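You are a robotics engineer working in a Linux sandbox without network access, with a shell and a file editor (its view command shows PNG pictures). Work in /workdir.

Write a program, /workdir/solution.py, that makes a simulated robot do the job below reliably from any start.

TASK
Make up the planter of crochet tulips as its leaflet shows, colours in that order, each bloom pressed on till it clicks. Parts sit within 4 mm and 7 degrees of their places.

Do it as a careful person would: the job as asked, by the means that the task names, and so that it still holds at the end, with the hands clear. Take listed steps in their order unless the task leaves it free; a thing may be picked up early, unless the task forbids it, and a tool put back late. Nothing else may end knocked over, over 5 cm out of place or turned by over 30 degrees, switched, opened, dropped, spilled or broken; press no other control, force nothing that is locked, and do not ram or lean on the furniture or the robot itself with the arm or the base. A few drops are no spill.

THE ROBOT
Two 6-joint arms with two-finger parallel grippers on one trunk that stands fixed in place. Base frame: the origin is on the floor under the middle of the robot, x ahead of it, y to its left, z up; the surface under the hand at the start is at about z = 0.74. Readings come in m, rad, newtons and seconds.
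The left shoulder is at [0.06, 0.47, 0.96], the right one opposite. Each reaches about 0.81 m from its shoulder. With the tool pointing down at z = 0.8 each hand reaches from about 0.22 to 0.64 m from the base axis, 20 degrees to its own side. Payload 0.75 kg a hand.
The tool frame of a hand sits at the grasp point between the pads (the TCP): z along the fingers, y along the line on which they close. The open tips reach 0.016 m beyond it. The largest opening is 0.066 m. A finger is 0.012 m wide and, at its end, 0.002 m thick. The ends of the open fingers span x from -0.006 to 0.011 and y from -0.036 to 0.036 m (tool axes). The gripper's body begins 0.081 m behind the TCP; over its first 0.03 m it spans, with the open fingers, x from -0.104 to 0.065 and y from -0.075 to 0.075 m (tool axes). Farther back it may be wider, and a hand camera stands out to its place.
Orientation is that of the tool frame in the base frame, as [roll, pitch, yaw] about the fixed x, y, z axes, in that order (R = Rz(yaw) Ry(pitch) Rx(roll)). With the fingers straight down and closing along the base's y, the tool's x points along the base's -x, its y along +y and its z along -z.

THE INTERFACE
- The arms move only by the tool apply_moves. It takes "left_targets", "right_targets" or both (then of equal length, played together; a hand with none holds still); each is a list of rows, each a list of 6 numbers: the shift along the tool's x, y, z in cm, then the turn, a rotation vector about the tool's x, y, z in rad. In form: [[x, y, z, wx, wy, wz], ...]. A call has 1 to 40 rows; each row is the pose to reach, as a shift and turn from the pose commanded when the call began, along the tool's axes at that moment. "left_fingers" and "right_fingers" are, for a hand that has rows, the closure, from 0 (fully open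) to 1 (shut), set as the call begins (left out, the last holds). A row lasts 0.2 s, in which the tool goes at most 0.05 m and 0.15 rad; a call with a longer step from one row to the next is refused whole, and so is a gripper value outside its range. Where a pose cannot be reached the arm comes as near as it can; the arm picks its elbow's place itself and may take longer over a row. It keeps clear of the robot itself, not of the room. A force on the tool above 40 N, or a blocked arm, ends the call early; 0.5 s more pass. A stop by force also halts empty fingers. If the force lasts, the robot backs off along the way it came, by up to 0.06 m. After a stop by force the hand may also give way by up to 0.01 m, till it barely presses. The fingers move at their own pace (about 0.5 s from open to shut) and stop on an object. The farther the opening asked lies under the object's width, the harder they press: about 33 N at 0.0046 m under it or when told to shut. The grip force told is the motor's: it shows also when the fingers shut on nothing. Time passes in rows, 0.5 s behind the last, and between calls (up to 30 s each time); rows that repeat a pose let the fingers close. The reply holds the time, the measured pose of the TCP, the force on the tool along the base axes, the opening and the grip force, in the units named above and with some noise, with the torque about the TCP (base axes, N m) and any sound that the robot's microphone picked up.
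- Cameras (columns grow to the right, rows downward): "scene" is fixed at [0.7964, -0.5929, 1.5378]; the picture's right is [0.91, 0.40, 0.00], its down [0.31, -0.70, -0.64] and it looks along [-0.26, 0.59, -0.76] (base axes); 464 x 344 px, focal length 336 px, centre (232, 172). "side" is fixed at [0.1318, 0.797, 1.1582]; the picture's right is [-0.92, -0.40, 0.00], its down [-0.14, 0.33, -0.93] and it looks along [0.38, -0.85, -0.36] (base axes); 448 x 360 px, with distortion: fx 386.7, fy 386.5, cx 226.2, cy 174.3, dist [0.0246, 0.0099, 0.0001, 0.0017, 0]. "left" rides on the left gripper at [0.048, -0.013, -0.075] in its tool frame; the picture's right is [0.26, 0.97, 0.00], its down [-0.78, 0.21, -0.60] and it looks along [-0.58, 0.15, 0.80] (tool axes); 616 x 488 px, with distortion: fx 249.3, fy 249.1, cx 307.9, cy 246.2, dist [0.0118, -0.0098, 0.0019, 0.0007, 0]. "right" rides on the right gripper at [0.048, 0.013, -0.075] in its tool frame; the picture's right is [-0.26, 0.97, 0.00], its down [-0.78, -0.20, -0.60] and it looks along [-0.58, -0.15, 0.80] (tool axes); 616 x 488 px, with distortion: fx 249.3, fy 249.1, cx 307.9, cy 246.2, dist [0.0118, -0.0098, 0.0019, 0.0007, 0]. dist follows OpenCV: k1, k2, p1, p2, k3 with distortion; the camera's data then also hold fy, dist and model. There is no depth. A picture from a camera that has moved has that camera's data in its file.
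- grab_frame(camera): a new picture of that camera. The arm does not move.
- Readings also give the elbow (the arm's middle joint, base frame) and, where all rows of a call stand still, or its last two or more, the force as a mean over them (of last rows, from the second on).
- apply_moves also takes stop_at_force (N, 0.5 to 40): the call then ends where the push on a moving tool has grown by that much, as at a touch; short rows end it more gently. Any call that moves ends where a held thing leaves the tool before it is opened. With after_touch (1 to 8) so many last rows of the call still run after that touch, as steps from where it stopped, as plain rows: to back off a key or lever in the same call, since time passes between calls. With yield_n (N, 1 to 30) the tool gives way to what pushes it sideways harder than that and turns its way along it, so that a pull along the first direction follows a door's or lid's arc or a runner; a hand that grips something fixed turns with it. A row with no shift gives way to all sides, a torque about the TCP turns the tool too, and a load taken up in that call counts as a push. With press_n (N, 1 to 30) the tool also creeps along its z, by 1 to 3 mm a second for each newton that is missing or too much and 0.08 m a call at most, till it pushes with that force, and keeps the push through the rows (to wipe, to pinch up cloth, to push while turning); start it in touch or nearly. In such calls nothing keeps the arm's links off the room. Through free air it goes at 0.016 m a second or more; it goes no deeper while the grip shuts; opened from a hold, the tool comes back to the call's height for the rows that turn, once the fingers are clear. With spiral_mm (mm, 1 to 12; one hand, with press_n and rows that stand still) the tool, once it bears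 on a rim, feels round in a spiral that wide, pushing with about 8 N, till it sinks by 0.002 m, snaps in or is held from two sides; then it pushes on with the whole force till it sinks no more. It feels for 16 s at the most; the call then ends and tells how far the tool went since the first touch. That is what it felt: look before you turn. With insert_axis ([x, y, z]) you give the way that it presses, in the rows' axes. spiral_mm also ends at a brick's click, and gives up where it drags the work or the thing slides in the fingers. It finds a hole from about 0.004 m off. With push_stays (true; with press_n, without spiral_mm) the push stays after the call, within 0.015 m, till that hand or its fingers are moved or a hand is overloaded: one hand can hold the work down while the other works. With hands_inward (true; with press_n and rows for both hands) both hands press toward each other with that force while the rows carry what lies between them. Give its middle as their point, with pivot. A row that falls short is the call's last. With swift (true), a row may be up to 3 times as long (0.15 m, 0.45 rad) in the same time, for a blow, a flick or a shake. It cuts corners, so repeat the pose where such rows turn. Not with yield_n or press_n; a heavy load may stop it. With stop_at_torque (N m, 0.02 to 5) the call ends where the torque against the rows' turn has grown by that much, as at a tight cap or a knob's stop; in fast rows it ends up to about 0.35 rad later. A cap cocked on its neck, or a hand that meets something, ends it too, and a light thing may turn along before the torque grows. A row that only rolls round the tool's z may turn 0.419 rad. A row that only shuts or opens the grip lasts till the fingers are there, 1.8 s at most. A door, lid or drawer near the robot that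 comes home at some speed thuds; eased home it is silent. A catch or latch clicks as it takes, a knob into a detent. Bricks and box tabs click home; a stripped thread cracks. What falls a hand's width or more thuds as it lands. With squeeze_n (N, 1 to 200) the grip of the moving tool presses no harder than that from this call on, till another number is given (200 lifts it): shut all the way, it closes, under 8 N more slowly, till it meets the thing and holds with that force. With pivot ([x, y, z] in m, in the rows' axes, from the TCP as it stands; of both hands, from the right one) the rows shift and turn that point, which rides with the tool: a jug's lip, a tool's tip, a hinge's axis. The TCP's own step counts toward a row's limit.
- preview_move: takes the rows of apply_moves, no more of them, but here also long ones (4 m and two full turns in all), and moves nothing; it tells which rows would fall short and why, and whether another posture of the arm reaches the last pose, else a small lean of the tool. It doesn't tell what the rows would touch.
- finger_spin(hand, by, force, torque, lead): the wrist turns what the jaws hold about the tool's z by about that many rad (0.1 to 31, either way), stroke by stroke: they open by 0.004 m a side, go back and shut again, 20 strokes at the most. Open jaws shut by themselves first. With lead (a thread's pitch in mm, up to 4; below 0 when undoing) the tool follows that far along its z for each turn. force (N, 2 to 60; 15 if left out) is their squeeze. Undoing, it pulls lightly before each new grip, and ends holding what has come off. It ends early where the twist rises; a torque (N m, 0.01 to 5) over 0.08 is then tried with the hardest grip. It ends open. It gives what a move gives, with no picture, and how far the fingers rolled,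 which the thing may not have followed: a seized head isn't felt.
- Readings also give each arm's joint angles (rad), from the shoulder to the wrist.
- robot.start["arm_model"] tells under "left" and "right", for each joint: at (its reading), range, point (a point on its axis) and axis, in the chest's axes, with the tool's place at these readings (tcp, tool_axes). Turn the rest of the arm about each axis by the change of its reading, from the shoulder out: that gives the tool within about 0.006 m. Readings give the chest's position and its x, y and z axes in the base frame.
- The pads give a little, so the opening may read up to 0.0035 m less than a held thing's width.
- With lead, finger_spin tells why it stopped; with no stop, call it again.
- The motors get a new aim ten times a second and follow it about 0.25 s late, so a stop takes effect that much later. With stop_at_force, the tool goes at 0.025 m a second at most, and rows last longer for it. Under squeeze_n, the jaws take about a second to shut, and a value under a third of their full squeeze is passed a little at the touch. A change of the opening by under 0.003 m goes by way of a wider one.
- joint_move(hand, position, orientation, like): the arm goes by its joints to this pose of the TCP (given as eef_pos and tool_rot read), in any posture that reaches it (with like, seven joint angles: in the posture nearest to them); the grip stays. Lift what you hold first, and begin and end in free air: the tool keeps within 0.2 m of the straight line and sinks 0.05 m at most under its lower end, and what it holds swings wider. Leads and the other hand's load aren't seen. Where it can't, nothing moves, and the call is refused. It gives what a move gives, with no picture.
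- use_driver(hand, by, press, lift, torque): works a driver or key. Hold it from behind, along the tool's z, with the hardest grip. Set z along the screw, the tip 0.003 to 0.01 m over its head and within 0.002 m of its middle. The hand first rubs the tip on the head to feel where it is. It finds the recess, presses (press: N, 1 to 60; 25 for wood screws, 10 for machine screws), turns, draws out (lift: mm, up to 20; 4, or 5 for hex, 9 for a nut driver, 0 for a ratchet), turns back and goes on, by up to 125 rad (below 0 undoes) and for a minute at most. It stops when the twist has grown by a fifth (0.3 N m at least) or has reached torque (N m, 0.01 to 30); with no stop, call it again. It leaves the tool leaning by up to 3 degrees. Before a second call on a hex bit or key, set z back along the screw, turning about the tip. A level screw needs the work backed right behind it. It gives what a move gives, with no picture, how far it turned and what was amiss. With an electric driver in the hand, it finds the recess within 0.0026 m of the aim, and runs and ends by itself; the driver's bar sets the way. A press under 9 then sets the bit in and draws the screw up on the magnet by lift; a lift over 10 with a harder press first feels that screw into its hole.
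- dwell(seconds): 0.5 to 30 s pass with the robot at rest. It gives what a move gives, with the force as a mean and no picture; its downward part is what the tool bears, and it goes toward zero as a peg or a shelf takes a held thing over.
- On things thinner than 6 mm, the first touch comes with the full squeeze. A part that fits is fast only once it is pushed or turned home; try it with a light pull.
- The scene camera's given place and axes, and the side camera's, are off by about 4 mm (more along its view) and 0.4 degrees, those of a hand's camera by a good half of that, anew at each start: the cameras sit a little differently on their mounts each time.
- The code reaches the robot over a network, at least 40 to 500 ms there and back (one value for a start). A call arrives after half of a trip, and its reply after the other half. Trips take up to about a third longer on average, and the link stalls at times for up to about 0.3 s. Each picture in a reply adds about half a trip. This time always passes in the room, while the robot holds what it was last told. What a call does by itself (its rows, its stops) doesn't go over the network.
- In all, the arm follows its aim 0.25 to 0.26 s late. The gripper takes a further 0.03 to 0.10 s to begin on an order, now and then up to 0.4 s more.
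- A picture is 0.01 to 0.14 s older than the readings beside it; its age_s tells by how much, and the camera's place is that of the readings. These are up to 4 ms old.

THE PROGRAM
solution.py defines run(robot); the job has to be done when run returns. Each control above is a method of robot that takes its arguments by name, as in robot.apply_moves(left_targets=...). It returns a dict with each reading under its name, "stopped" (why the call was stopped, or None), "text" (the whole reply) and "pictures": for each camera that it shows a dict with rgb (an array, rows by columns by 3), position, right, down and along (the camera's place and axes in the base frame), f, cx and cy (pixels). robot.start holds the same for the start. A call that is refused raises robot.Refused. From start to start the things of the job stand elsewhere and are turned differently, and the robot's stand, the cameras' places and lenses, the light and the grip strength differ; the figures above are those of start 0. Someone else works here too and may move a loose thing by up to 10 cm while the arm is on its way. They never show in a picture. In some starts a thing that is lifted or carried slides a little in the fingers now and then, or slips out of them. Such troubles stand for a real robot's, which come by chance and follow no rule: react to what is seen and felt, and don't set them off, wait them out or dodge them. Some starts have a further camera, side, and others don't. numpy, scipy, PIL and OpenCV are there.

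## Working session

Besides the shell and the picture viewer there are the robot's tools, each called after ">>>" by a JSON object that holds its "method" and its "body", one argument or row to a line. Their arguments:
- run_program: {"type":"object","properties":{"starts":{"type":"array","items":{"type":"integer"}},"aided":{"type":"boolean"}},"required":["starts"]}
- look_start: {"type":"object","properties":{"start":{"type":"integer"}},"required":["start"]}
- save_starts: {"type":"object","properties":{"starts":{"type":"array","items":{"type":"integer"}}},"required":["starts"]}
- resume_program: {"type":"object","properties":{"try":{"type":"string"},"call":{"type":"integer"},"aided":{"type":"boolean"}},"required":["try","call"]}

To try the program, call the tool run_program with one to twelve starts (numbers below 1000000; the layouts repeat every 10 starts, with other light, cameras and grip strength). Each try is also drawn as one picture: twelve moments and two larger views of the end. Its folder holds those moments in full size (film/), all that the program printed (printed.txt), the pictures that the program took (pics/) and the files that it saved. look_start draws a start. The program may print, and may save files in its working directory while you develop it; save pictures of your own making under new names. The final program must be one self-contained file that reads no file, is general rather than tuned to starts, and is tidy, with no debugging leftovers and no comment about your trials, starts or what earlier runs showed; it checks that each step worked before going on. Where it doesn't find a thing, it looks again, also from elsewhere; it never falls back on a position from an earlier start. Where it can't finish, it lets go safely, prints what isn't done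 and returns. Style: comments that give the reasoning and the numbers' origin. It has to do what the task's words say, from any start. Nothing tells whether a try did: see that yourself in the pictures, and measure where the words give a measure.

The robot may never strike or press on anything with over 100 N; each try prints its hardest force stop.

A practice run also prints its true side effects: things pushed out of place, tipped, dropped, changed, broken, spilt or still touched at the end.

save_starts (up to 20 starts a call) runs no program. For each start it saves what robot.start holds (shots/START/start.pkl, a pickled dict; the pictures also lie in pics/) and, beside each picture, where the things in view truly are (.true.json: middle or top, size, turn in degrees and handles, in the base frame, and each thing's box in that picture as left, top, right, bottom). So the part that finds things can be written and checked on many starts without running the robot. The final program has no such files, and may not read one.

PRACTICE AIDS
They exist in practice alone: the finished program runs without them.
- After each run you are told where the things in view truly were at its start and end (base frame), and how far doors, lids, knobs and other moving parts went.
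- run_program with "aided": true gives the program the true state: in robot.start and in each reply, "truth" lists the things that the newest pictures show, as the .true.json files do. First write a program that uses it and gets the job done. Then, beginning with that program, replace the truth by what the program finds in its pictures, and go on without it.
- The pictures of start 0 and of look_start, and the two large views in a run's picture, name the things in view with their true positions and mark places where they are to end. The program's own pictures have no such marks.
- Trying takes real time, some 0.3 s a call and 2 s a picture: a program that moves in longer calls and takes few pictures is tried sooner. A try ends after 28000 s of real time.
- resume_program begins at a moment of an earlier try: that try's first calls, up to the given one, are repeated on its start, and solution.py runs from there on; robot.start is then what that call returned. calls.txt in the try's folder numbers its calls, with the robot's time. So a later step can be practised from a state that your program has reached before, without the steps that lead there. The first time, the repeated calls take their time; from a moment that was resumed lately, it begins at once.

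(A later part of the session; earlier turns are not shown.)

View /workdir/v/m.png

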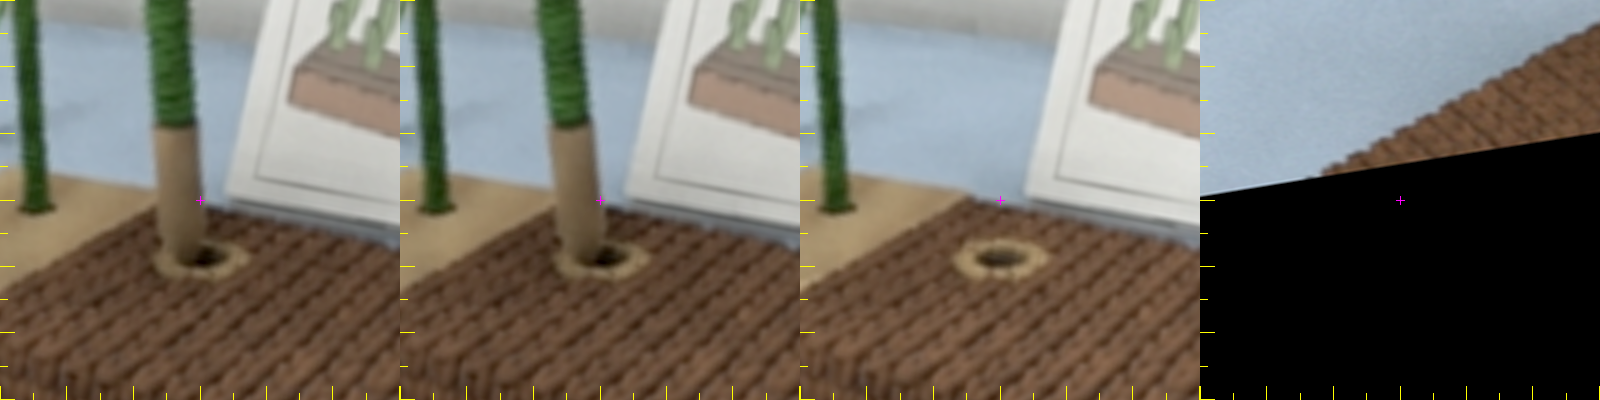

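```bash
cd /workdir && ls -la . src dev && wc -l src/* dev/*.py
```

```text
.:
total 112
drwxr-xr-x  9 agent agent  4096 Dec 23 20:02 .
drwxr-xr-x 22 root  root   4096 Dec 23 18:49 ..
-rwxr-xr-x  1 agent agent   253 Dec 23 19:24 build.py
-rw-r--r--  1 agent agent   301 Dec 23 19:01 crop.py
drwxr-xr-x  2 agent agent  4096 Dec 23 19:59 dev
-rw-r--r--  1 agent agent   885 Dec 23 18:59 geo.py
-rwxr-xr-x  1 agent agent    51 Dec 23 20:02 last.sh
-rw-r--r--  1 agent agent   497 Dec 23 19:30 lib.py
-rw-r--r--  1 agent agent   887 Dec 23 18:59 mont.py
drwxr-xr-x  2 agent agent  4096 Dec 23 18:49 pics
drwxr-xr-x 25 agent agent  4096 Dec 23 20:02 runs
drwxr-xr-x 22 agent agent  4096 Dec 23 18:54 shots
-rw-r--r--  1 agent agent   723 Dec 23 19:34 show.py
-rw-r--r--  1 agent agent 33179 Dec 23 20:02 solution.py
drwxr-xr-x  2 agent agent  4096 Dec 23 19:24 src
drwxr-xr-x  3 agent agent  4096 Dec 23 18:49 start0
-rw-r--r--  1 agent agent   764 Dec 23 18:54 tools_truth.py
drwxr-xr-x  2 agent agent  4096 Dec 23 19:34 v

dev:
total 128
drwxr-xr-x 2 agent agent 4096 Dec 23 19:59 .
drwxr-xr-x 9 agent agent 4096 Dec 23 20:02 ..
-rw-r--r-- 1 agent agent 3746 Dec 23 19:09 anch.py
-rw-r--r-- 1 agent agent 2885 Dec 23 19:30 anch0.py
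-rw-r--r-- 1 agent agent 2754 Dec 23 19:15 ba_test.py
-rw-r--r-- 1 agent agent 2022 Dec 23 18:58 base0.py
-rw-r--r-- 1 agent agent  730 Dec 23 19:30 cal0.pkl
-rw-r--r-- 1 agent agent 1549 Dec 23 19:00 e1.py
-rw-r--r-- 1 agent agent  345 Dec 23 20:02 e10.py
-rw-r--r-- 1 agent agent 1334 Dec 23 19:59 e11.py
-rw-r--r-- 1 agent agent 1203 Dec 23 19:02 e2.py
-rw-r--r-- 1 agent agent 1016 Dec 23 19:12 e3.py
-rw-r--r-- 1 agent agent 2482 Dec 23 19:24 e4.py
-rw-r--r-- 1 agent agent 1264 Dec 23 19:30 e5.py
-rw-r--r-- 1 agent agent  482 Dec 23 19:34 e6.py
-rw-r--r-- 1 agent agent 1105 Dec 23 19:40 e7.py
-rw-r--r-- 1 agent agent 1606 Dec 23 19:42 e8.py
-rw-r--r-- 1 agent agent 1370 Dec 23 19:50 e9.py
-rw-r--r-- 1 agent agent 3241 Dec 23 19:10 fit.py
-rw-r--r-- 1 agent agent 1041 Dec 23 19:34 g1.py
-rw-r--r-- 1 agent agent 4496 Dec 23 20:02 h.py
-rw-r--r-- 1 agent agent  868 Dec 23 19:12 kin0.py
-rw-r--r-- 1 agent agent 1176 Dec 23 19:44 lay.py
-rw-r--r-- 1 agent agent 4388 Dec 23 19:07 sfm.py
-rw-r--r-- 1 agent agent  228 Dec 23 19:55 state.pkl
-rw-r--r-- 1 agent agent  119 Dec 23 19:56 t.py
-rw-r--r-- 1 agent agent 1054 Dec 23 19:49 t6.py
-rw-r--r-- 1 agent agent 1403 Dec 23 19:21 t_cal.py
-rw-r--r-- 1 agent agent  986 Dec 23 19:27 t_id.py
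-rw-r--r-- 1 agent agent 1371 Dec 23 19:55 z.py

src:
total 40
drwxr-xr-x 2 agent agent  4096 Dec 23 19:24 .
drwxr-xr-x 9 agent agent  4096 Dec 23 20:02 ..
-rw-r--r-- 1 agent agent 11033 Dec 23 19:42 10_kinematics.py
-rw-r--r-- 1 agent agent 10067 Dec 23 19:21 20_calibration.py
-rw-r--r-- 1 agent agent  7234 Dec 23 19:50 30_arm.py
  269 src/10_kinematics.py
  198 src/20_calibration.py
  153 src/30_arm.py
   63 dev/anch.py
   43 dev/anch0.py
   44 dev/ba_test.py
   38 dev/base0.py
   27 dev/e1.py
    6 dev/e10.py
   22 dev/e11.py
   25 dev/e2.py
   18 dev/e3.py
   36 dev/e4.py
   24 dev/e5.py
   10 dev/e6.py
   19 dev/e7.py
   23 dev/e8.py
   26 dev/e9.py
   51 dev/fit.py
   15 dev/g1.py
   76 dev/h.py
   19 dev/kin0.py
   18 dev/lay.py
   69 dev/sfm.py
    3 dev/t.py
   18 dev/t6.py
   19 dev/t_cal.py
   12 dev/t_id.py
   21 dev/z.py
 1365 total
```

```bash
cd /workdir && cat src/10_kinematics.py
```

```text
import itertools
from dataclasses import dataclass, field

import cv2
import numpy as np
from scipy import ndimage, sparse
from scipy.optimize import least_squares
from scipy.spatial import cKDTree
from scipy.spatial.transform import Rotation

# ----------------------------------------------------------------------------
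# Geometry helpers. Lengths are in m and angles in rad, in the base frame.
# ----------------------------------------------------------------------------

MM = 1e-3
DEG = np.pi / 180
UP = np.array([0.0, 0.0, 1.0])
TABLE_Z = 0.74


def unit(v):
    v = np.asarray(v, float)
    return v / np.maximum(np.linalg.norm(v, axis=-1, keepdims=True), 1e-12)


def length(v):
    return np.linalg.norm(v, axis=-1)


def wrap(angle, period=2 * np.pi):
    return (angle + period / 2) % period - period / 2


def turn(rotvec):
    return Rotation.from_rotvec(rotvec).as_matrix()


def rotvec_of(R):
    return Rotation.from_matrix(R).as_rotvec()


def about(axis, angle):
    """Rotations about the x, y or z axis (0, 1, 2), for any array of angles."""
    c, s = np.cos(angle), np.sin(angle)
    i, j = (axis + 1) % 3, (axis + 2) % 3
    R = np.zeros(np.shape(angle) + (3, 3))
    R[..., axis, axis] = 1
    R[..., i, i], R[..., j, j], R[..., j, i], R[..., i, j] = c, c, s, -s
    return R


def apply(R, v):
    return np.einsum("...ij,...j->...i", R, v)


def transposed(R):
    return np.swapaxes(R, -1, -2)


def cross_matrix(v):
    return np.cross(np.eye(3), v[..., None, :])


def swing(a, b):
    """The smallest rotation that takes direction a to direction b."""
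    axis = np.cross(a, b)
    if length(axis) < 1e-9:
        axis = np.cross(a, [1.0, 0.1, 0.0])
    return turn(unit(axis) * np.arctan2(length(np.cross(a, b)), np.dot(a, b)))


def leaning(heading, tilt):
    """Tool axes: fingers down, then leant forward by tilt toward heading.

    The fingers close along a level line and the camera is on the underside,
    from where it sees the foot of a held part and what lies below it.
    """
    heading, tilt = np.broadcast_arrays(heading, tilt)
    return about(2, heading) @ about(1, np.pi - tilt)


@dataclass
class Pose:
    """Place and axes of a frame (or of an array of frames)."""
    p: np.ndarray
    R: np.ndarray

    def __matmul__(self, other):
        return Pose(self.p + apply(self.R, other.p), self.R @ other.R)

    def __getitem__(self, index):
        return Pose(self.p[index], self.R[index])

    def inverse(self):
        return Pose(-apply(transposed(self.R), self.p), transposed(self.R))

    def place(self, points):
        """Points given in this frame, in the outer frame."""
        return np.asarray(points) @ transposed(self.R) + self.p[..., None, :] \
            if np.ndim(points) > 1 else apply(self.R, np.asarray(points, float)) + self.p

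    def local(self, points):
        return (np.asarray(points) - self.p) @ self.R

    def shifted(self, shift):
        p = self.p + shift
        return Pose(p, np.broadcast_to(self.R, p.shape + (3,)))

    def nudged(self, step):
        """Shifted by step[:3] and turned about its own origin by step[3:]."""
        return Pose(self.p + step[:3], turn(step[3:]) @ self.R)

    def toward(self, goal, share):
        share = np.asarray(share, float)[..., None]
        return Pose(self.p + share * (goal.p - self.p),
                    turn(share * rotvec_of(goal.R @ self.R.T)) @ self.R)


def standing(x, y, yaw=0.0, z=TABLE_Z):
    return Pose(np.array([x, y, z], float), about(2, yaw))


def yaw_of(pose):
    return np.arctan2(pose.R[1, 0], pose.R[0, 0])


# ----------------------------------------------------------------------------
# The arm's kinematics, and how its readings differ from the truth
# ----------------------------------------------------------------------------

JOINTS = [0, 1, 3, 4, 5, 6]  # the third of the seven readings is a dummy

# What is unknown about an arm at each start, with its likely size. The task
# gives 2 to 6 degrees for the hand (mostly in the wrist's three joints) and a
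# good half of 4 mm and 0.4 degrees for the camera's seat.
OFFSETS, FLEX, BASE_SHIFT, BASE_TILT = slice(0, 6), slice(6, 9), slice(9, 12), slice(12, 14)
CAMERA_SHIFT, CAMERA_TURN = slice(14, 17), slice(17, 20)
ERROR_SIZES = np.r_[np.array([1.5, 1, 1.5, 4, 4, 4]) * DEG, [0.1 * DEG, 0.15 * DEG, 0.3 * DEG],
                    [4 * MM] * 3, [0.2 * DEG] * 2, [3 * MM] * 3, [0.25 * DEG] * 3]


class Chain:
    """Six joints: swivel, shoulder, elbow, forearm twist, wrist bend, roll.

    All functions take arrays of postures or poses. "Read" angles are what the
    motors report; "true" angles have the calibrated errors added.
    """

    def __init__(self, start, side):
        model = start["arm_model"][side]
        point, axis = (np.array(model[key], float)[JOINTS] for key in ("point", "axis"))
        tcp, at = np.array(model["tcp"]), np.array(model["at"])[JOINTS]
        # The left arm mirrors the right: its axial joints count the other way.
        forward = [UP, axis[1], axis[2], point[4] - point[2], axis[4], tcp - point[4]]
        self.sign = np.sign((axis * forward).sum(1))
        self.limits = np.sort(np.array(model["range"])[JOINTS] * self.sign[:, None], axis=1)
        self.shoulder = point[1] + np.round(start["chest position"], 3)
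        self.upper, self.fore = length(point[2] - point[1]), length(point[4] - point[2])
        self.hand = length(tcp - point[4])
        # The upper arm is cranked: it leans by this much at a reading of zero.
        upper = about(2, -self.sign[0] * at[0]) @ (point[2] - point[1])
        self.crank = np.arctan2(upper[0], upper[2]) - at[1]
        self.errors = np.zeros(len(ERROR_SIZES))
        self.anchor = Pose(np.zeros(3), np.eye(3))  # puts the table level at TABLE_Z
        picture = start["pictures"][side]
        axes = np.array([picture["right"], picture["down"], picture["along"]]).T
        camera = Pose(np.array(picture["position"]), Rotation.from_matrix(axes).as_matrix())
        self.nominal_mount = tool_reading(start, side).inverse() @ camera

    def links(self, q):
        """Elbow, wrist, tool pose and joint axes of the faultless arm."""
        q = np.asarray(q, float)
        swivel = about(2, q[..., 0])
        upper = swivel @ about(1, q[..., 1] + self.crank)
        fore = swivel @ about(1, q[..., 1] + q[..., 2])
        twisted = fore @ about(2, q[..., 3])
        R = twisted @ about(1, q[..., 4]) @ about(2, q[..., 5])
        elbow = self.shoulder + self.upper * upper[..., 2]
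        wrist = elbow + self.fore * fore[..., 2]
        axes = np.stack([swivel[..., 2], swivel[..., 1], swivel[..., 1],
                         fore[..., 2], twisted[..., 1], R[..., 2]], axis=-2)
        return elbow, wrist, Pose(wrist + self.hand * R[..., 2], R), axes

    def nominal(self, q):
        return self.links(q)[2]

    def _lever(self, q, links, point):
        """Speed of a point on the arm per unit speed of each joint."""
        elbow, wrist, _, axes = links
        shoulder = np.broadcast_to(self.shoulder, elbow.shape)
        pivots = np.stack([shoulder, shoulder, elbow, wrist, wrist, wrist], axis=-2)
        return np.cross(axes, point[..., None, :] - pivots)

    def jacobian(self, q):
        links = self.links(q)
        return transposed(np.concatenate([self._lever(q, links, links[2].p), links[3]], axis=-1))

    def weight_torque(self, q):
        """Gravity's torque on each joint (N m), for links of about 0.8 kg each."""
        links = elbow, wrist, tool, _ = self.links(q)
        middles = [((self.shoulder + elbow) / 2, 2), ((elbow + wrist) / 2, 3),
                   (0.6 * wrist + 0.4 * tool.p, 6)]
        return sum(-7.8 * self._lever(q, links, middle)[..., 2] * (np.arange(6) < carried_by)
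                   for middle, carried_by in middles)

    def _misreading(self, q, errors):
        flex = np.zeros(6)
        flex[[1, 2, 4]] = errors[FLEX]
        return errors[OFFSETS] + flex * self.weight_torque(q)

    def _base(self, errors):
        R = turn(np.r_[errors[BASE_TILT], 0])
        return self.anchor @ Pose(self.shoulder + errors[BASE_SHIFT] - R @ self.shoulder, R)

    def mount(self, errors=None):
        """The hand camera's pose in the tool frame."""
        errors = self.errors if errors is None else errors
        return self.nominal_mount.nudged(np.r_[errors[CAMERA_SHIFT], errors[CAMERA_TURN]])

    def tool(self, q, errors=None):
        """Where the tool truly is at these read angles."""
        errors = self.errors if errors is None else errors
        return self._base(errors) @ self.nominal(q + self._misreading(q, errors))

    def camera(self, q, errors=None):
        return self.tool(q, errors) @ self.mount(errors)

    def solve(self, pose):
        """Read angles that truly put the tool at pose."""
        true = self.solve_nominal(self._base(self.errors).inverse() @ pose)
        return true - self._misreading(true - self.errors[OFFSETS], self.errors)

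    def solve_nominal(self, pose):
        """The faultless arm's posture for a pose: elbow up, wrist bend positive."""
        wrist = pose.p - self.hand * pose.R[..., 2] - self.shoulder
        swivel = np.arctan2(wrist[..., 1], wrist[..., 0])
        a, b, c = self.upper, self.fore, length(wrist)
        bend = np.arccos(np.clip((c * c - a * a - b * b) / (2 * a * b), -1, 1))
        lean = (np.arctan2(length(wrist[..., :2]), wrist[..., 2])
                - np.arctan2(b * np.sin(bend), a + b * np.cos(bend)))
        W = transposed(about(2, swivel) @ about(1, lean + bend)) @ pose.R
        return np.stack([swivel, lean - self.crank, bend + self.crank,
                         np.arctan2(W[..., 1, 2], W[..., 0, 2]),
                         np.arccos(np.clip(W[..., 2, 2], -1, 1)),
                         np.arctan2(W[..., 2, 1], -W[..., 2, 0])], axis=-1)

    def ease(self, q):
        """How far (rad) a posture is from joint stops, a straight elbow and a straight wrist."""
        stops = np.minimum(q - self.limits[:, 0], self.limits[:, 1] - q).min(-1) - 0.08
        true = q + self.errors[OFFSETS]
        elbow = np.minimum(q[..., 2], true[..., 2]) - self.crank - 0.25
        wrist = np.minimum(q[..., 4], true[..., 4]) - 0.15
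        return np.minimum(stops, np.minimum(elbow, wrist))

    def read(self, reply, side):
        """Joint angles from a reply: the TCP is told more finely than they are."""
        coarse = self.sign * np.array(reply[side + "_joint angles"])[JOINTS]
        told, model = tool_reading(reply, side), self.nominal(coarse)
        miss = np.r_[told.p - model.p, rotvec_of(told.R @ model.R.T)]
        weight = 1 / np.array([0.1 * MM] * 3 + [0.6e-3] * 3)
        rows = np.vstack([self.jacobian(coarse) * weight[:, None], np.eye(6) / 0.7e-3])
        return coarse + np.linalg.lstsq(rows, np.r_[miss * weight, np.zeros(6)], rcond=None)[0]


def tool_reading(reply, side):
    return Pose(np.array(reply[side + "_eef_pos"], float),
                Rotation.from_euler("xyz", reply[side + "_tool_rot"]).as_matrix())
```

```bash
cd /workdir && cat src/20_calibration.py src/30_arm.py
```

```text
# ----------------------------------------------------------------------------
# Pictures, and the calibration of both arms from them
# ----------------------------------------------------------------------------

class View:
    """A hand camera's picture, with the posture in which it was taken."""

    def __init__(self, picture, side, q, opening, chain):
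        self.rgb = np.ascontiguousarray(picture["rgb"], np.uint8)
        self.side, self.q, self.opening = side, np.array(q), opening
        self.lens = np.array([[picture["f"], 0, picture["cx"]],
                              [0, picture.get("fy", picture["f"]), picture["cy"]], [0, 0, 1]])
        self.distortion = np.array(picture.get("dist", np.zeros(5)), float)
        self.focal = picture["f"]
        self.tool, self.pose = chain.tool(self.q), chain.camera(self.q)
        self.cache = {}

    def project(self, points):
        """Pixels of points; those behind the camera land far outside the picture."""
        x, y, z = np.moveaxis(self.pose.local(points), -1, 0)
        z = np.maximum(z, 1e-3)
        x, y = x / z, y / z
        r2 = np.minimum(x * x + y * y, 3.0)  # the lens model ends at the corners
        k1, k2, p1, p2, k3 = self.distortion
        radial = 1 + r2 * (k1 + r2 * (k2 + r2 * k3))
        near = r2 < 3.0
        u = x * radial + near * (2 * p1 * x * y + p2 * (r2 + 2 * x * x))
        v = y * radial + near * (2 * p2 * x * y + p1 * (r2 + 2 * y * y))
        return np.stack([u, v], -1) * np.diag(self.lens)[:2] + self.lens[:2, 2]

    def normalised(self, pixels):
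        pixels = np.asarray(pixels, float).reshape(-1, 1, 2)
        if not len(pixels):
            return np.zeros((0, 2))
        return cv2.undistortPoints(pixels, self.lens, self.distortion)[:, 0]

    def rays(self, pixels):
        flat = self.normalised(pixels)
        return unit(np.c_[flat, np.ones(len(flat))]) @ self.pose.R.T

    def at_height(self, pixels, z):
        rays = self.rays(pixels)
        return self.pose.p + rays * (z - self.pose.p[2]) / np.minimum(rays[:, 2:], -1e-3)

    def inside(self, pixels, border=2):
        height, width = self.rgb.shape[:2]
        u, v = pixels[..., 0], pixels[..., 1]
        return (u >= border) & (v >= border) & (u <= width - 1 - border) & (v <= height - 1 - border)

    def pixel_size(self, point):
        return length(point - self.pose.p) / self.focal

    def remember(self, key, compute):
        if key not in self.cache:
            self.cache[key] = compute()
        return self.cache[key]


def meet(origins, directions):
    """The point nearest to several rays, and how firmly they fix it (0 if parallel)."""
    across = np.eye(3) - directions[:, :, None] * directions[:, None, :]
    normal = across.sum(0)
    point = np.linalg.solve(normal + 1e-9 * np.eye(3), apply(across, origins).sum(0))
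    return point, np.linalg.eigvalsh(normal)[0]


def keypoints(view):
    """RootSIFT features of a picture, apart from the dark fingers."""
    def compute():
        bright = cv2.GaussianBlur(view.rgb.max(2), (0, 0), 3)
        usable = (bright > 0.12 * np.percentile(bright, 90)) & ~finger_mask(view)
        sift = cv2.SIFT_create(1200, contrastThreshold=0.02, enable_precise_upscale=True)
        grey = cv2.cvtColor(view.rgb, cv2.COLOR_RGB2GRAY)
        found, described = sift.detectAndCompute(grey, usable.astype(np.uint8))
        if len(found) < 2:
            return np.zeros((0, 2)), np.zeros((0, 128), np.float32)
        return np.array([k.pt for k in found]), np.sqrt(described / described.sum(1, keepdims=True))
    return view.remember("keypoints", compute)


def match(first, second):
    """Index pairs of features that look alike and fit one motion between two views."""
    (pixels_a, looks_a), (pixels_b, looks_b) = keypoints(first), keypoints(second)
    if min(len(pixels_a), len(pixels_b)) < 20:
        return []
    gaps = np.sqrt(np.maximum(2 - 2 * looks_a @ looks_b.T, 0))
    a, b = np.arange(len(gaps)), gaps.argmin(1)
    best, runner_up = np.partition(gaps, 1, axis=1)[:, :2].T
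    keep = (best < 0.75 * runner_up) & (gaps.argmin(0)[b] == a)
    # Even uncalibrated, both rays lie within some 12 degrees of one plane with the baseline.
    plane = unit(np.cross(second.pose.p - first.pose.p, first.rays(pixels_a)))
    keep &= np.abs((plane * second.rays(pixels_b[b])).sum(1)) < 0.2
    a, b = a[keep], b[keep]
    if len(a) < 16:
        return []
    _, fits = cv2.findEssentialMat(first.normalised(pixels_a[a]), second.normalised(pixels_b[b]),
                                   np.eye(3), cv2.RANSAC, 0.999, 0.8 / first.focal)
    if fits is None or fits.sum() < 14:
        return []
    return list(zip(a[fits.ravel() > 0], b[fits.ravel() > 0]))


def feature_tracks(views):
    """Points of the room seen in three or more views, and each sighting of them."""
    first = np.r_[0, np.cumsum([len(keypoints(view)[0]) for view in views])]
    pairs = np.array([(first[i] + a, first[j] + b)
                      for i, j in itertools.combinations(range(len(views)), 2)
                      for a, b in match(views[i], views[j])]).reshape(-1, 2)
    graph = sparse.coo_matrix((np.ones(len(pairs)), pairs.T), shape=(first[-1],) * 2)
    label = sparse.csgraph.connected_components(graph, directed=False)[1]
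    view_of = np.repeat(np.arange(len(views)), np.diff(first))
    flat = np.vstack([view.normalised(keypoints(view)[0]) for view in views])
    rays = np.vstack([view.rays(keypoints(view)[0]) for view in views])
    origins = np.array([view.pose.p for view in views])[view_of]
    points, members = [], []
    for track in np.flatnonzero(np.bincount(label) >= 3):
        seen = np.flatnonzero(label == track)
        point, firmness = meet(origins[seen], rays[seen])
        ranges = ((point - origins[seen]) * rays[seen]).sum(1)
        if len(set(view_of[seen])) == len(seen) and firmness > 0.02 and \
                0.1 < ranges.min() and ranges.max() < 1.5:
            points.append(point)
            members.append(seen)
    if not points:
        raise Trouble("the pictures have nothing in common to calibrate on")
    seen = np.concatenate(members)
    point_of = np.repeat(np.arange(len(points)), [len(m) for m in members])
    return np.array(points), view_of[seen], point_of, flat[seen]


def calibrate(views, chains):
    """Bundle adjustment: find the arms' errors that make all pictures agree.

    Each view also gets a little slack of its own, for the readings' rounding.
    Returns the points found and how many sightings each view has that fit.
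    """
    points, view_of, point_of, flat = feature_tracks(views)
    sides, size, count = list(chains), len(ERROR_SIZES), len(views)
    q = np.array([view.q for view in views])
    own = [np.array([view.side == side for view in views]) for side in sides]
    focal = views[0].focal
    spread = np.r_[np.tile(ERROR_SIZES, 2), np.tile([0.2 * MM] * 3 + [0.7e-3] * 3, count)]
    x = np.r_[np.concatenate([chains[side].errors for side in sides]), np.zeros(6 * count)]

    def cameras(x):
        p, R = np.zeros((count, 3)), np.zeros((count, 3, 3))
        for k, side in enumerate(sides):
            pose = chains[side].camera(q[own[k]], x[k * size:(k + 1) * size])
            p[own[k]], R[own[k]] = pose.p, pose.R
        slack = x[2 * size:].reshape(count, 6)
        return Pose(p + slack[:, :3], turn(slack[:, 3:]) @ R)

    def blocks(values, column_block):
        """Sparse matrix with one block for each sighting."""
        return sparse.bsr_matrix((values, column_block, np.arange(len(values) + 1)),
                                 shape=(2 * len(values), values.shape[2] * (column_block.max() + 1)))

    for tolerance in (30, 20, 12, 8, 5, 3, 2, 1.5, 1, 1, 0.7, 0.7, 0.7, 0.7):  # pixels
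        pose = cameras(x)
        motion = np.c_[np.zeros((6 * count, 2 * size)), np.eye(6 * count)]
        for k in range(2 * size):
            moved = cameras(x + 1e-5 * (np.arange(len(x)) == k))
            motion[:, k] = np.c_[moved.p - pose.p, rotvec_of(moved.R @ transposed(pose.R))].ravel() / 1e-5
        offset = points[point_of] - pose.p[view_of]
        local = apply(transposed(pose.R)[view_of], offset)
        depth = np.maximum(local[:, 2:], 0.03)
        miss = (local[:, :2] / depth - flat) * focal
        weight = 1 / np.sqrt(1 + (miss ** 2).sum(1) / tolerance ** 2) / max(0.4, tolerance / 3)
        by_local = np.concatenate([np.broadcast_to(np.eye(2), (len(miss), 2, 2)),
                                   -(local[:, :2] / depth)[:, :, None]], axis=2) * (focal / depth)[:, None]
        by_point = by_local @ transposed(pose.R)[view_of] * weight[:, None, None]
        by_view = np.concatenate([-by_point, by_point @ cross_matrix(offset)], axis=2)
        A, B = blocks(by_view, view_of).tocsr(), blocks(by_point, point_of).tocsr()
        A.resize(A.shape[0], 6 * count)
        residual = (miss * weight[:, None]).ravel()
        # Schur's complement: the points drop out of the normal equations.
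        normal = np.tile(100 * np.eye(3), (len(points), 1, 1))
        np.add.at(normal, point_of, transposed(by_point) @ by_point)
        inverse = sparse.bsr_matrix((np.linalg.inv(normal), np.arange(len(points)), np.arange(len(points) + 1)))
        coupling = A.T @ B
        reduced = (A.T @ A - coupling @ inverse @ coupling.T).toarray()
        slope = A.T @ residual - coupling @ (inverse @ (B.T @ residual))
        step = -np.linalg.solve(motion.T @ reduced @ motion + np.diag(spread ** -2),
                                motion.T @ slope + x / spread ** 2)
        points -= (inverse @ (B.T @ residual + coupling.T @ (motion @ step))).reshape(-1, 3)
        x += step

    for k, side in enumerate(sides):
        chains[side].errors = x[k * size:(k + 1) * size].copy()
    pose = cameras(x)
    for k, view in enumerate(views):
        view.pose = pose[k]
        view.tool = view.pose @ chains[view.side].mount().inverse()
    fits = length(miss) < 1.0
    sure = np.bincount(point_of, fits, len(points)) >= 3
    return points[sure], np.bincount(view_of, fits, count)


# ----------------------------------------------------------------------------
# Moving a soft, sticky arm precisely
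# ----------------------------------------------------------------------------

class Trouble(Exception):
    """A step that did not work and that its own retries could not mend."""


FULL_OPENING = 66 * MM

# A joint rests below its aim by SAG for each N m of weight on it, and friction
# holds it back by STICK plus STICK_BY_LOAD for each N m (all in rad, measured
# as aim minus reading after moves each way).
SAG = np.array([0, 3.0, 2.9, 16, 12, 0]) * 1e-3
STICK = np.array([4.0, 3.5, 3.0, 2, 2, 4]) * 1e-3
STICK_BY_LOAD = np.array([0, 1.3, 1.2, 0, 0, 0]) * 1e-3


class Arm:
    def __init__(self, link, side):
        self.link, self.side = link, side
        self.chain = Chain(link.robot.start, side)
        self.update(link.robot.start)
        self.trim = np.zeros((2, 6))  # learnt lag beyond the model, going down and going up
        self.aim = self.aims(self.q, 0)

    def update(self, reply):
        self.q = self.chain.read(reply, self.side)
        self.opening = reply[self.side + "_gripper_width"]
        self.grip_force = reply[self.side + "_grasp_force"]
        self.force = np.array(reply.get(self.side + "_mean force", reply[self.side + "_contact_force"]))

    @property
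    def tool(self):
        return self.chain.tool(self.q)

    def aims(self, q, way):
        """The aims that bring the joints to q, going up (way 1), down (-1) or resting (0)."""
        load = self.chain.weight_torque(q)
        trim = (self.trim[0] * (1 - way) + self.trim[1] * (1 + way)) / 2
        return q - SAG * load + way * (STICK + STICK_BY_LOAD * np.abs(load)) + trim

    def send(self, aims, **options):
        """Command joint aims, as the rows that apply_moves takes."""
        lead_in = int(np.abs(aims[0] - self.aim).max() / 0.03)
        aims = np.vstack([np.linspace(self.aim, aims[0], lead_in + 2)[1:-1], aims])
        for first in range(0, len(aims), 40):
            rows = self.chain.nominal(self.aim).inverse() @ self.chain.nominal(aims[first:first + 40])
            reply = self.link.call("apply_moves", **options, **{
                self.side + "_targets": np.c_[rows.p * 100, rotvec_of(rows.R)].tolist()})
            self.aim = aims[first:first + 40][-1]
            if reply["stopped"]:
                break
        return reply

    def paced(self, path, stride):
        pose = self.chain.nominal(path)
        effort = np.max([length(np.diff(pose.p, axis=0)) / stride,
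                         length(rotvec_of(pose.R[1:] @ transposed(pose.R[:-1]))) / 0.11,
                         np.abs(np.diff(path, axis=0)).max(1) / 0.15], axis=0)
        done = np.r_[0, np.cumsum(effort + 1e-9)]
        rows = int(np.ceil(done[-1])) + 1
        share = np.cumsum(np.minimum(1, np.minimum(np.arange(rows) + 0.5, rows - 0.5 - np.arange(rows))))
        marks = np.r_[0, share / share[-1]] * done[-1]
        return np.stack([np.interp(marks, done, joint) for joint in path.T], axis=1)

    def follow(self, path, stride=0.03, learn=True, relax=True, **options):
        path = self.paced(np.vstack([self.q, path]), stride)
        way = np.clip(np.diff(path, axis=0) / 0.05e-3, -1, 1)
        aims = self.aims(path[1:], way)
        reply = self.send(np.vstack([aims, aims[-1], aims[-1]] + [self.aims(path[-1], 0)] * relax), **options)
        if learn and not reply["stopped"]:
            miss = np.clip(path[-1] - self.q, -0.01, 0.01) * (np.abs(way[-1]) == 1)
            self.trim += miss * (0.5 + 0.25 * np.outer([-1, 1], way[-1]))
            self.trim = np.clip(self.trim, -0.03, 0.03)
        return reply

    def straight(self, goal, **options):
        return self.follow(self.chain.solve(self.tool.toward(goal, np.linspace(0, 1, 16)[1:])), **options)

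    def shift_for(self, point, goal):
        """The shift of the aim, without any turn, that takes a point of the tool to goal.

        Each joint is taken as a hinge with play: it stays put till its aim has
        left the friction band. The band is taken narrow so as to fall short.
        """
        low, rest, high = (self.aims(self.q, way) for way in (-0.8, 0, 0.8))
        low, high = np.minimum(low, self.aim), np.maximum(high, self.aim)
        J = self.chain.jacobian(self.q)
        by_shift = np.linalg.inv(self.chain.jacobian(self.aim))[:, :3]
        J = self.chain.jacobian(self.q + self.chain.errors[OFFSETS])
        at_point = J[:3] - cross_matrix(self.tool.R @ np.asarray(point, float)) @ J[3:]
        wanted, shift = goal - self.tool.place(point), np.zeros(3)
        for _ in range(60):
            aim = self.aim + by_shift @ shift
            shift += 0.6 * (wanted - at_point @ (aim - np.clip(aim, low, high)))
        return shift

    def slide(self, shift, stride=0.004, **options):
        """Shift the aim without any turn, which would add a jitter of some mrad."""
        rows = int(np.clip(np.ceil(length(shift) / stride), 2, 39))
        start = self.chain.nominal(self.aim)
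        steps = np.r_[np.arange(1, rows + 1), rows][:, None] / rows * (shift @ start.R)
        reply = self.link.call("apply_moves", **options, **{
            self.side + "_targets": np.c_[steps * 100, np.zeros_like(steps)].tolist()})
        self.aim = self.chain.solve_nominal(start.shifted(shift))
        return reply

    def settle(self, goal, point=(0, 0, 0), tolerance=0.5 * MM, tries=6):
        """Nudge the arm till a point that rides with the tool is at goal."""
        for _ in range(tries):
            if length(self.tool.place(point) - goal) < tolerance:
                return True
            self.slide(self.shift_for(point, goal))
        return length(self.tool.place(point) - goal) < tolerance

    def swing_to(self, q, **options):
        return self.follow(np.linspace(self.q, q, 30)[1:], **options)

    def jump(self, q):
        aim = self.aims(q, 0)
        pose = self.chain.nominal(aim)
        reply = self.link.call("joint_move", hand=self.side, position=pose.p.tolist(),
                               orientation=Rotation.from_matrix(pose.R).as_euler("xyz").tolist(),
                               like=np.insert(aim * self.chain.sign, 2, 0.0).tolist())
        self.aim = aim
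        return reply

    def fingers(self, opening, **options):
        return self.send(self.aim[None], **options,
                         **{self.side + "_fingers": float(np.clip(1 - opening / FULL_OPENING, 0, 1))})

    def look(self):
        picture = self.link.robot.grab_frame(camera=self.side)["pictures"][self.side]
        return View(picture, self.side, self.q, self.opening, self.chain)


class Link:
    def __init__(self, robot):
        self.robot = robot
        self.arms = {side: Arm(self, side) for side in ("left", "right")}

    def call(self, name, **arguments):
        reply = getattr(self.robot, name)(**arguments)
        for arm in self.arms.values():
            arm.update(reply)
        return reply


def finger_mask(view):
    m = cv2.GaussianBlur(view.rgb.max(2), (0, 0), 2) < 0.3 * np.percentile(view.rgb.max(2), 80)
    m[:150] = False
    return cv2.dilate(cv2.morphologyEx(m.astype(np.uint8), cv2.MORPH_OPEN, np.ones((15, 15))), np.ones((13, 13))) > 0
```

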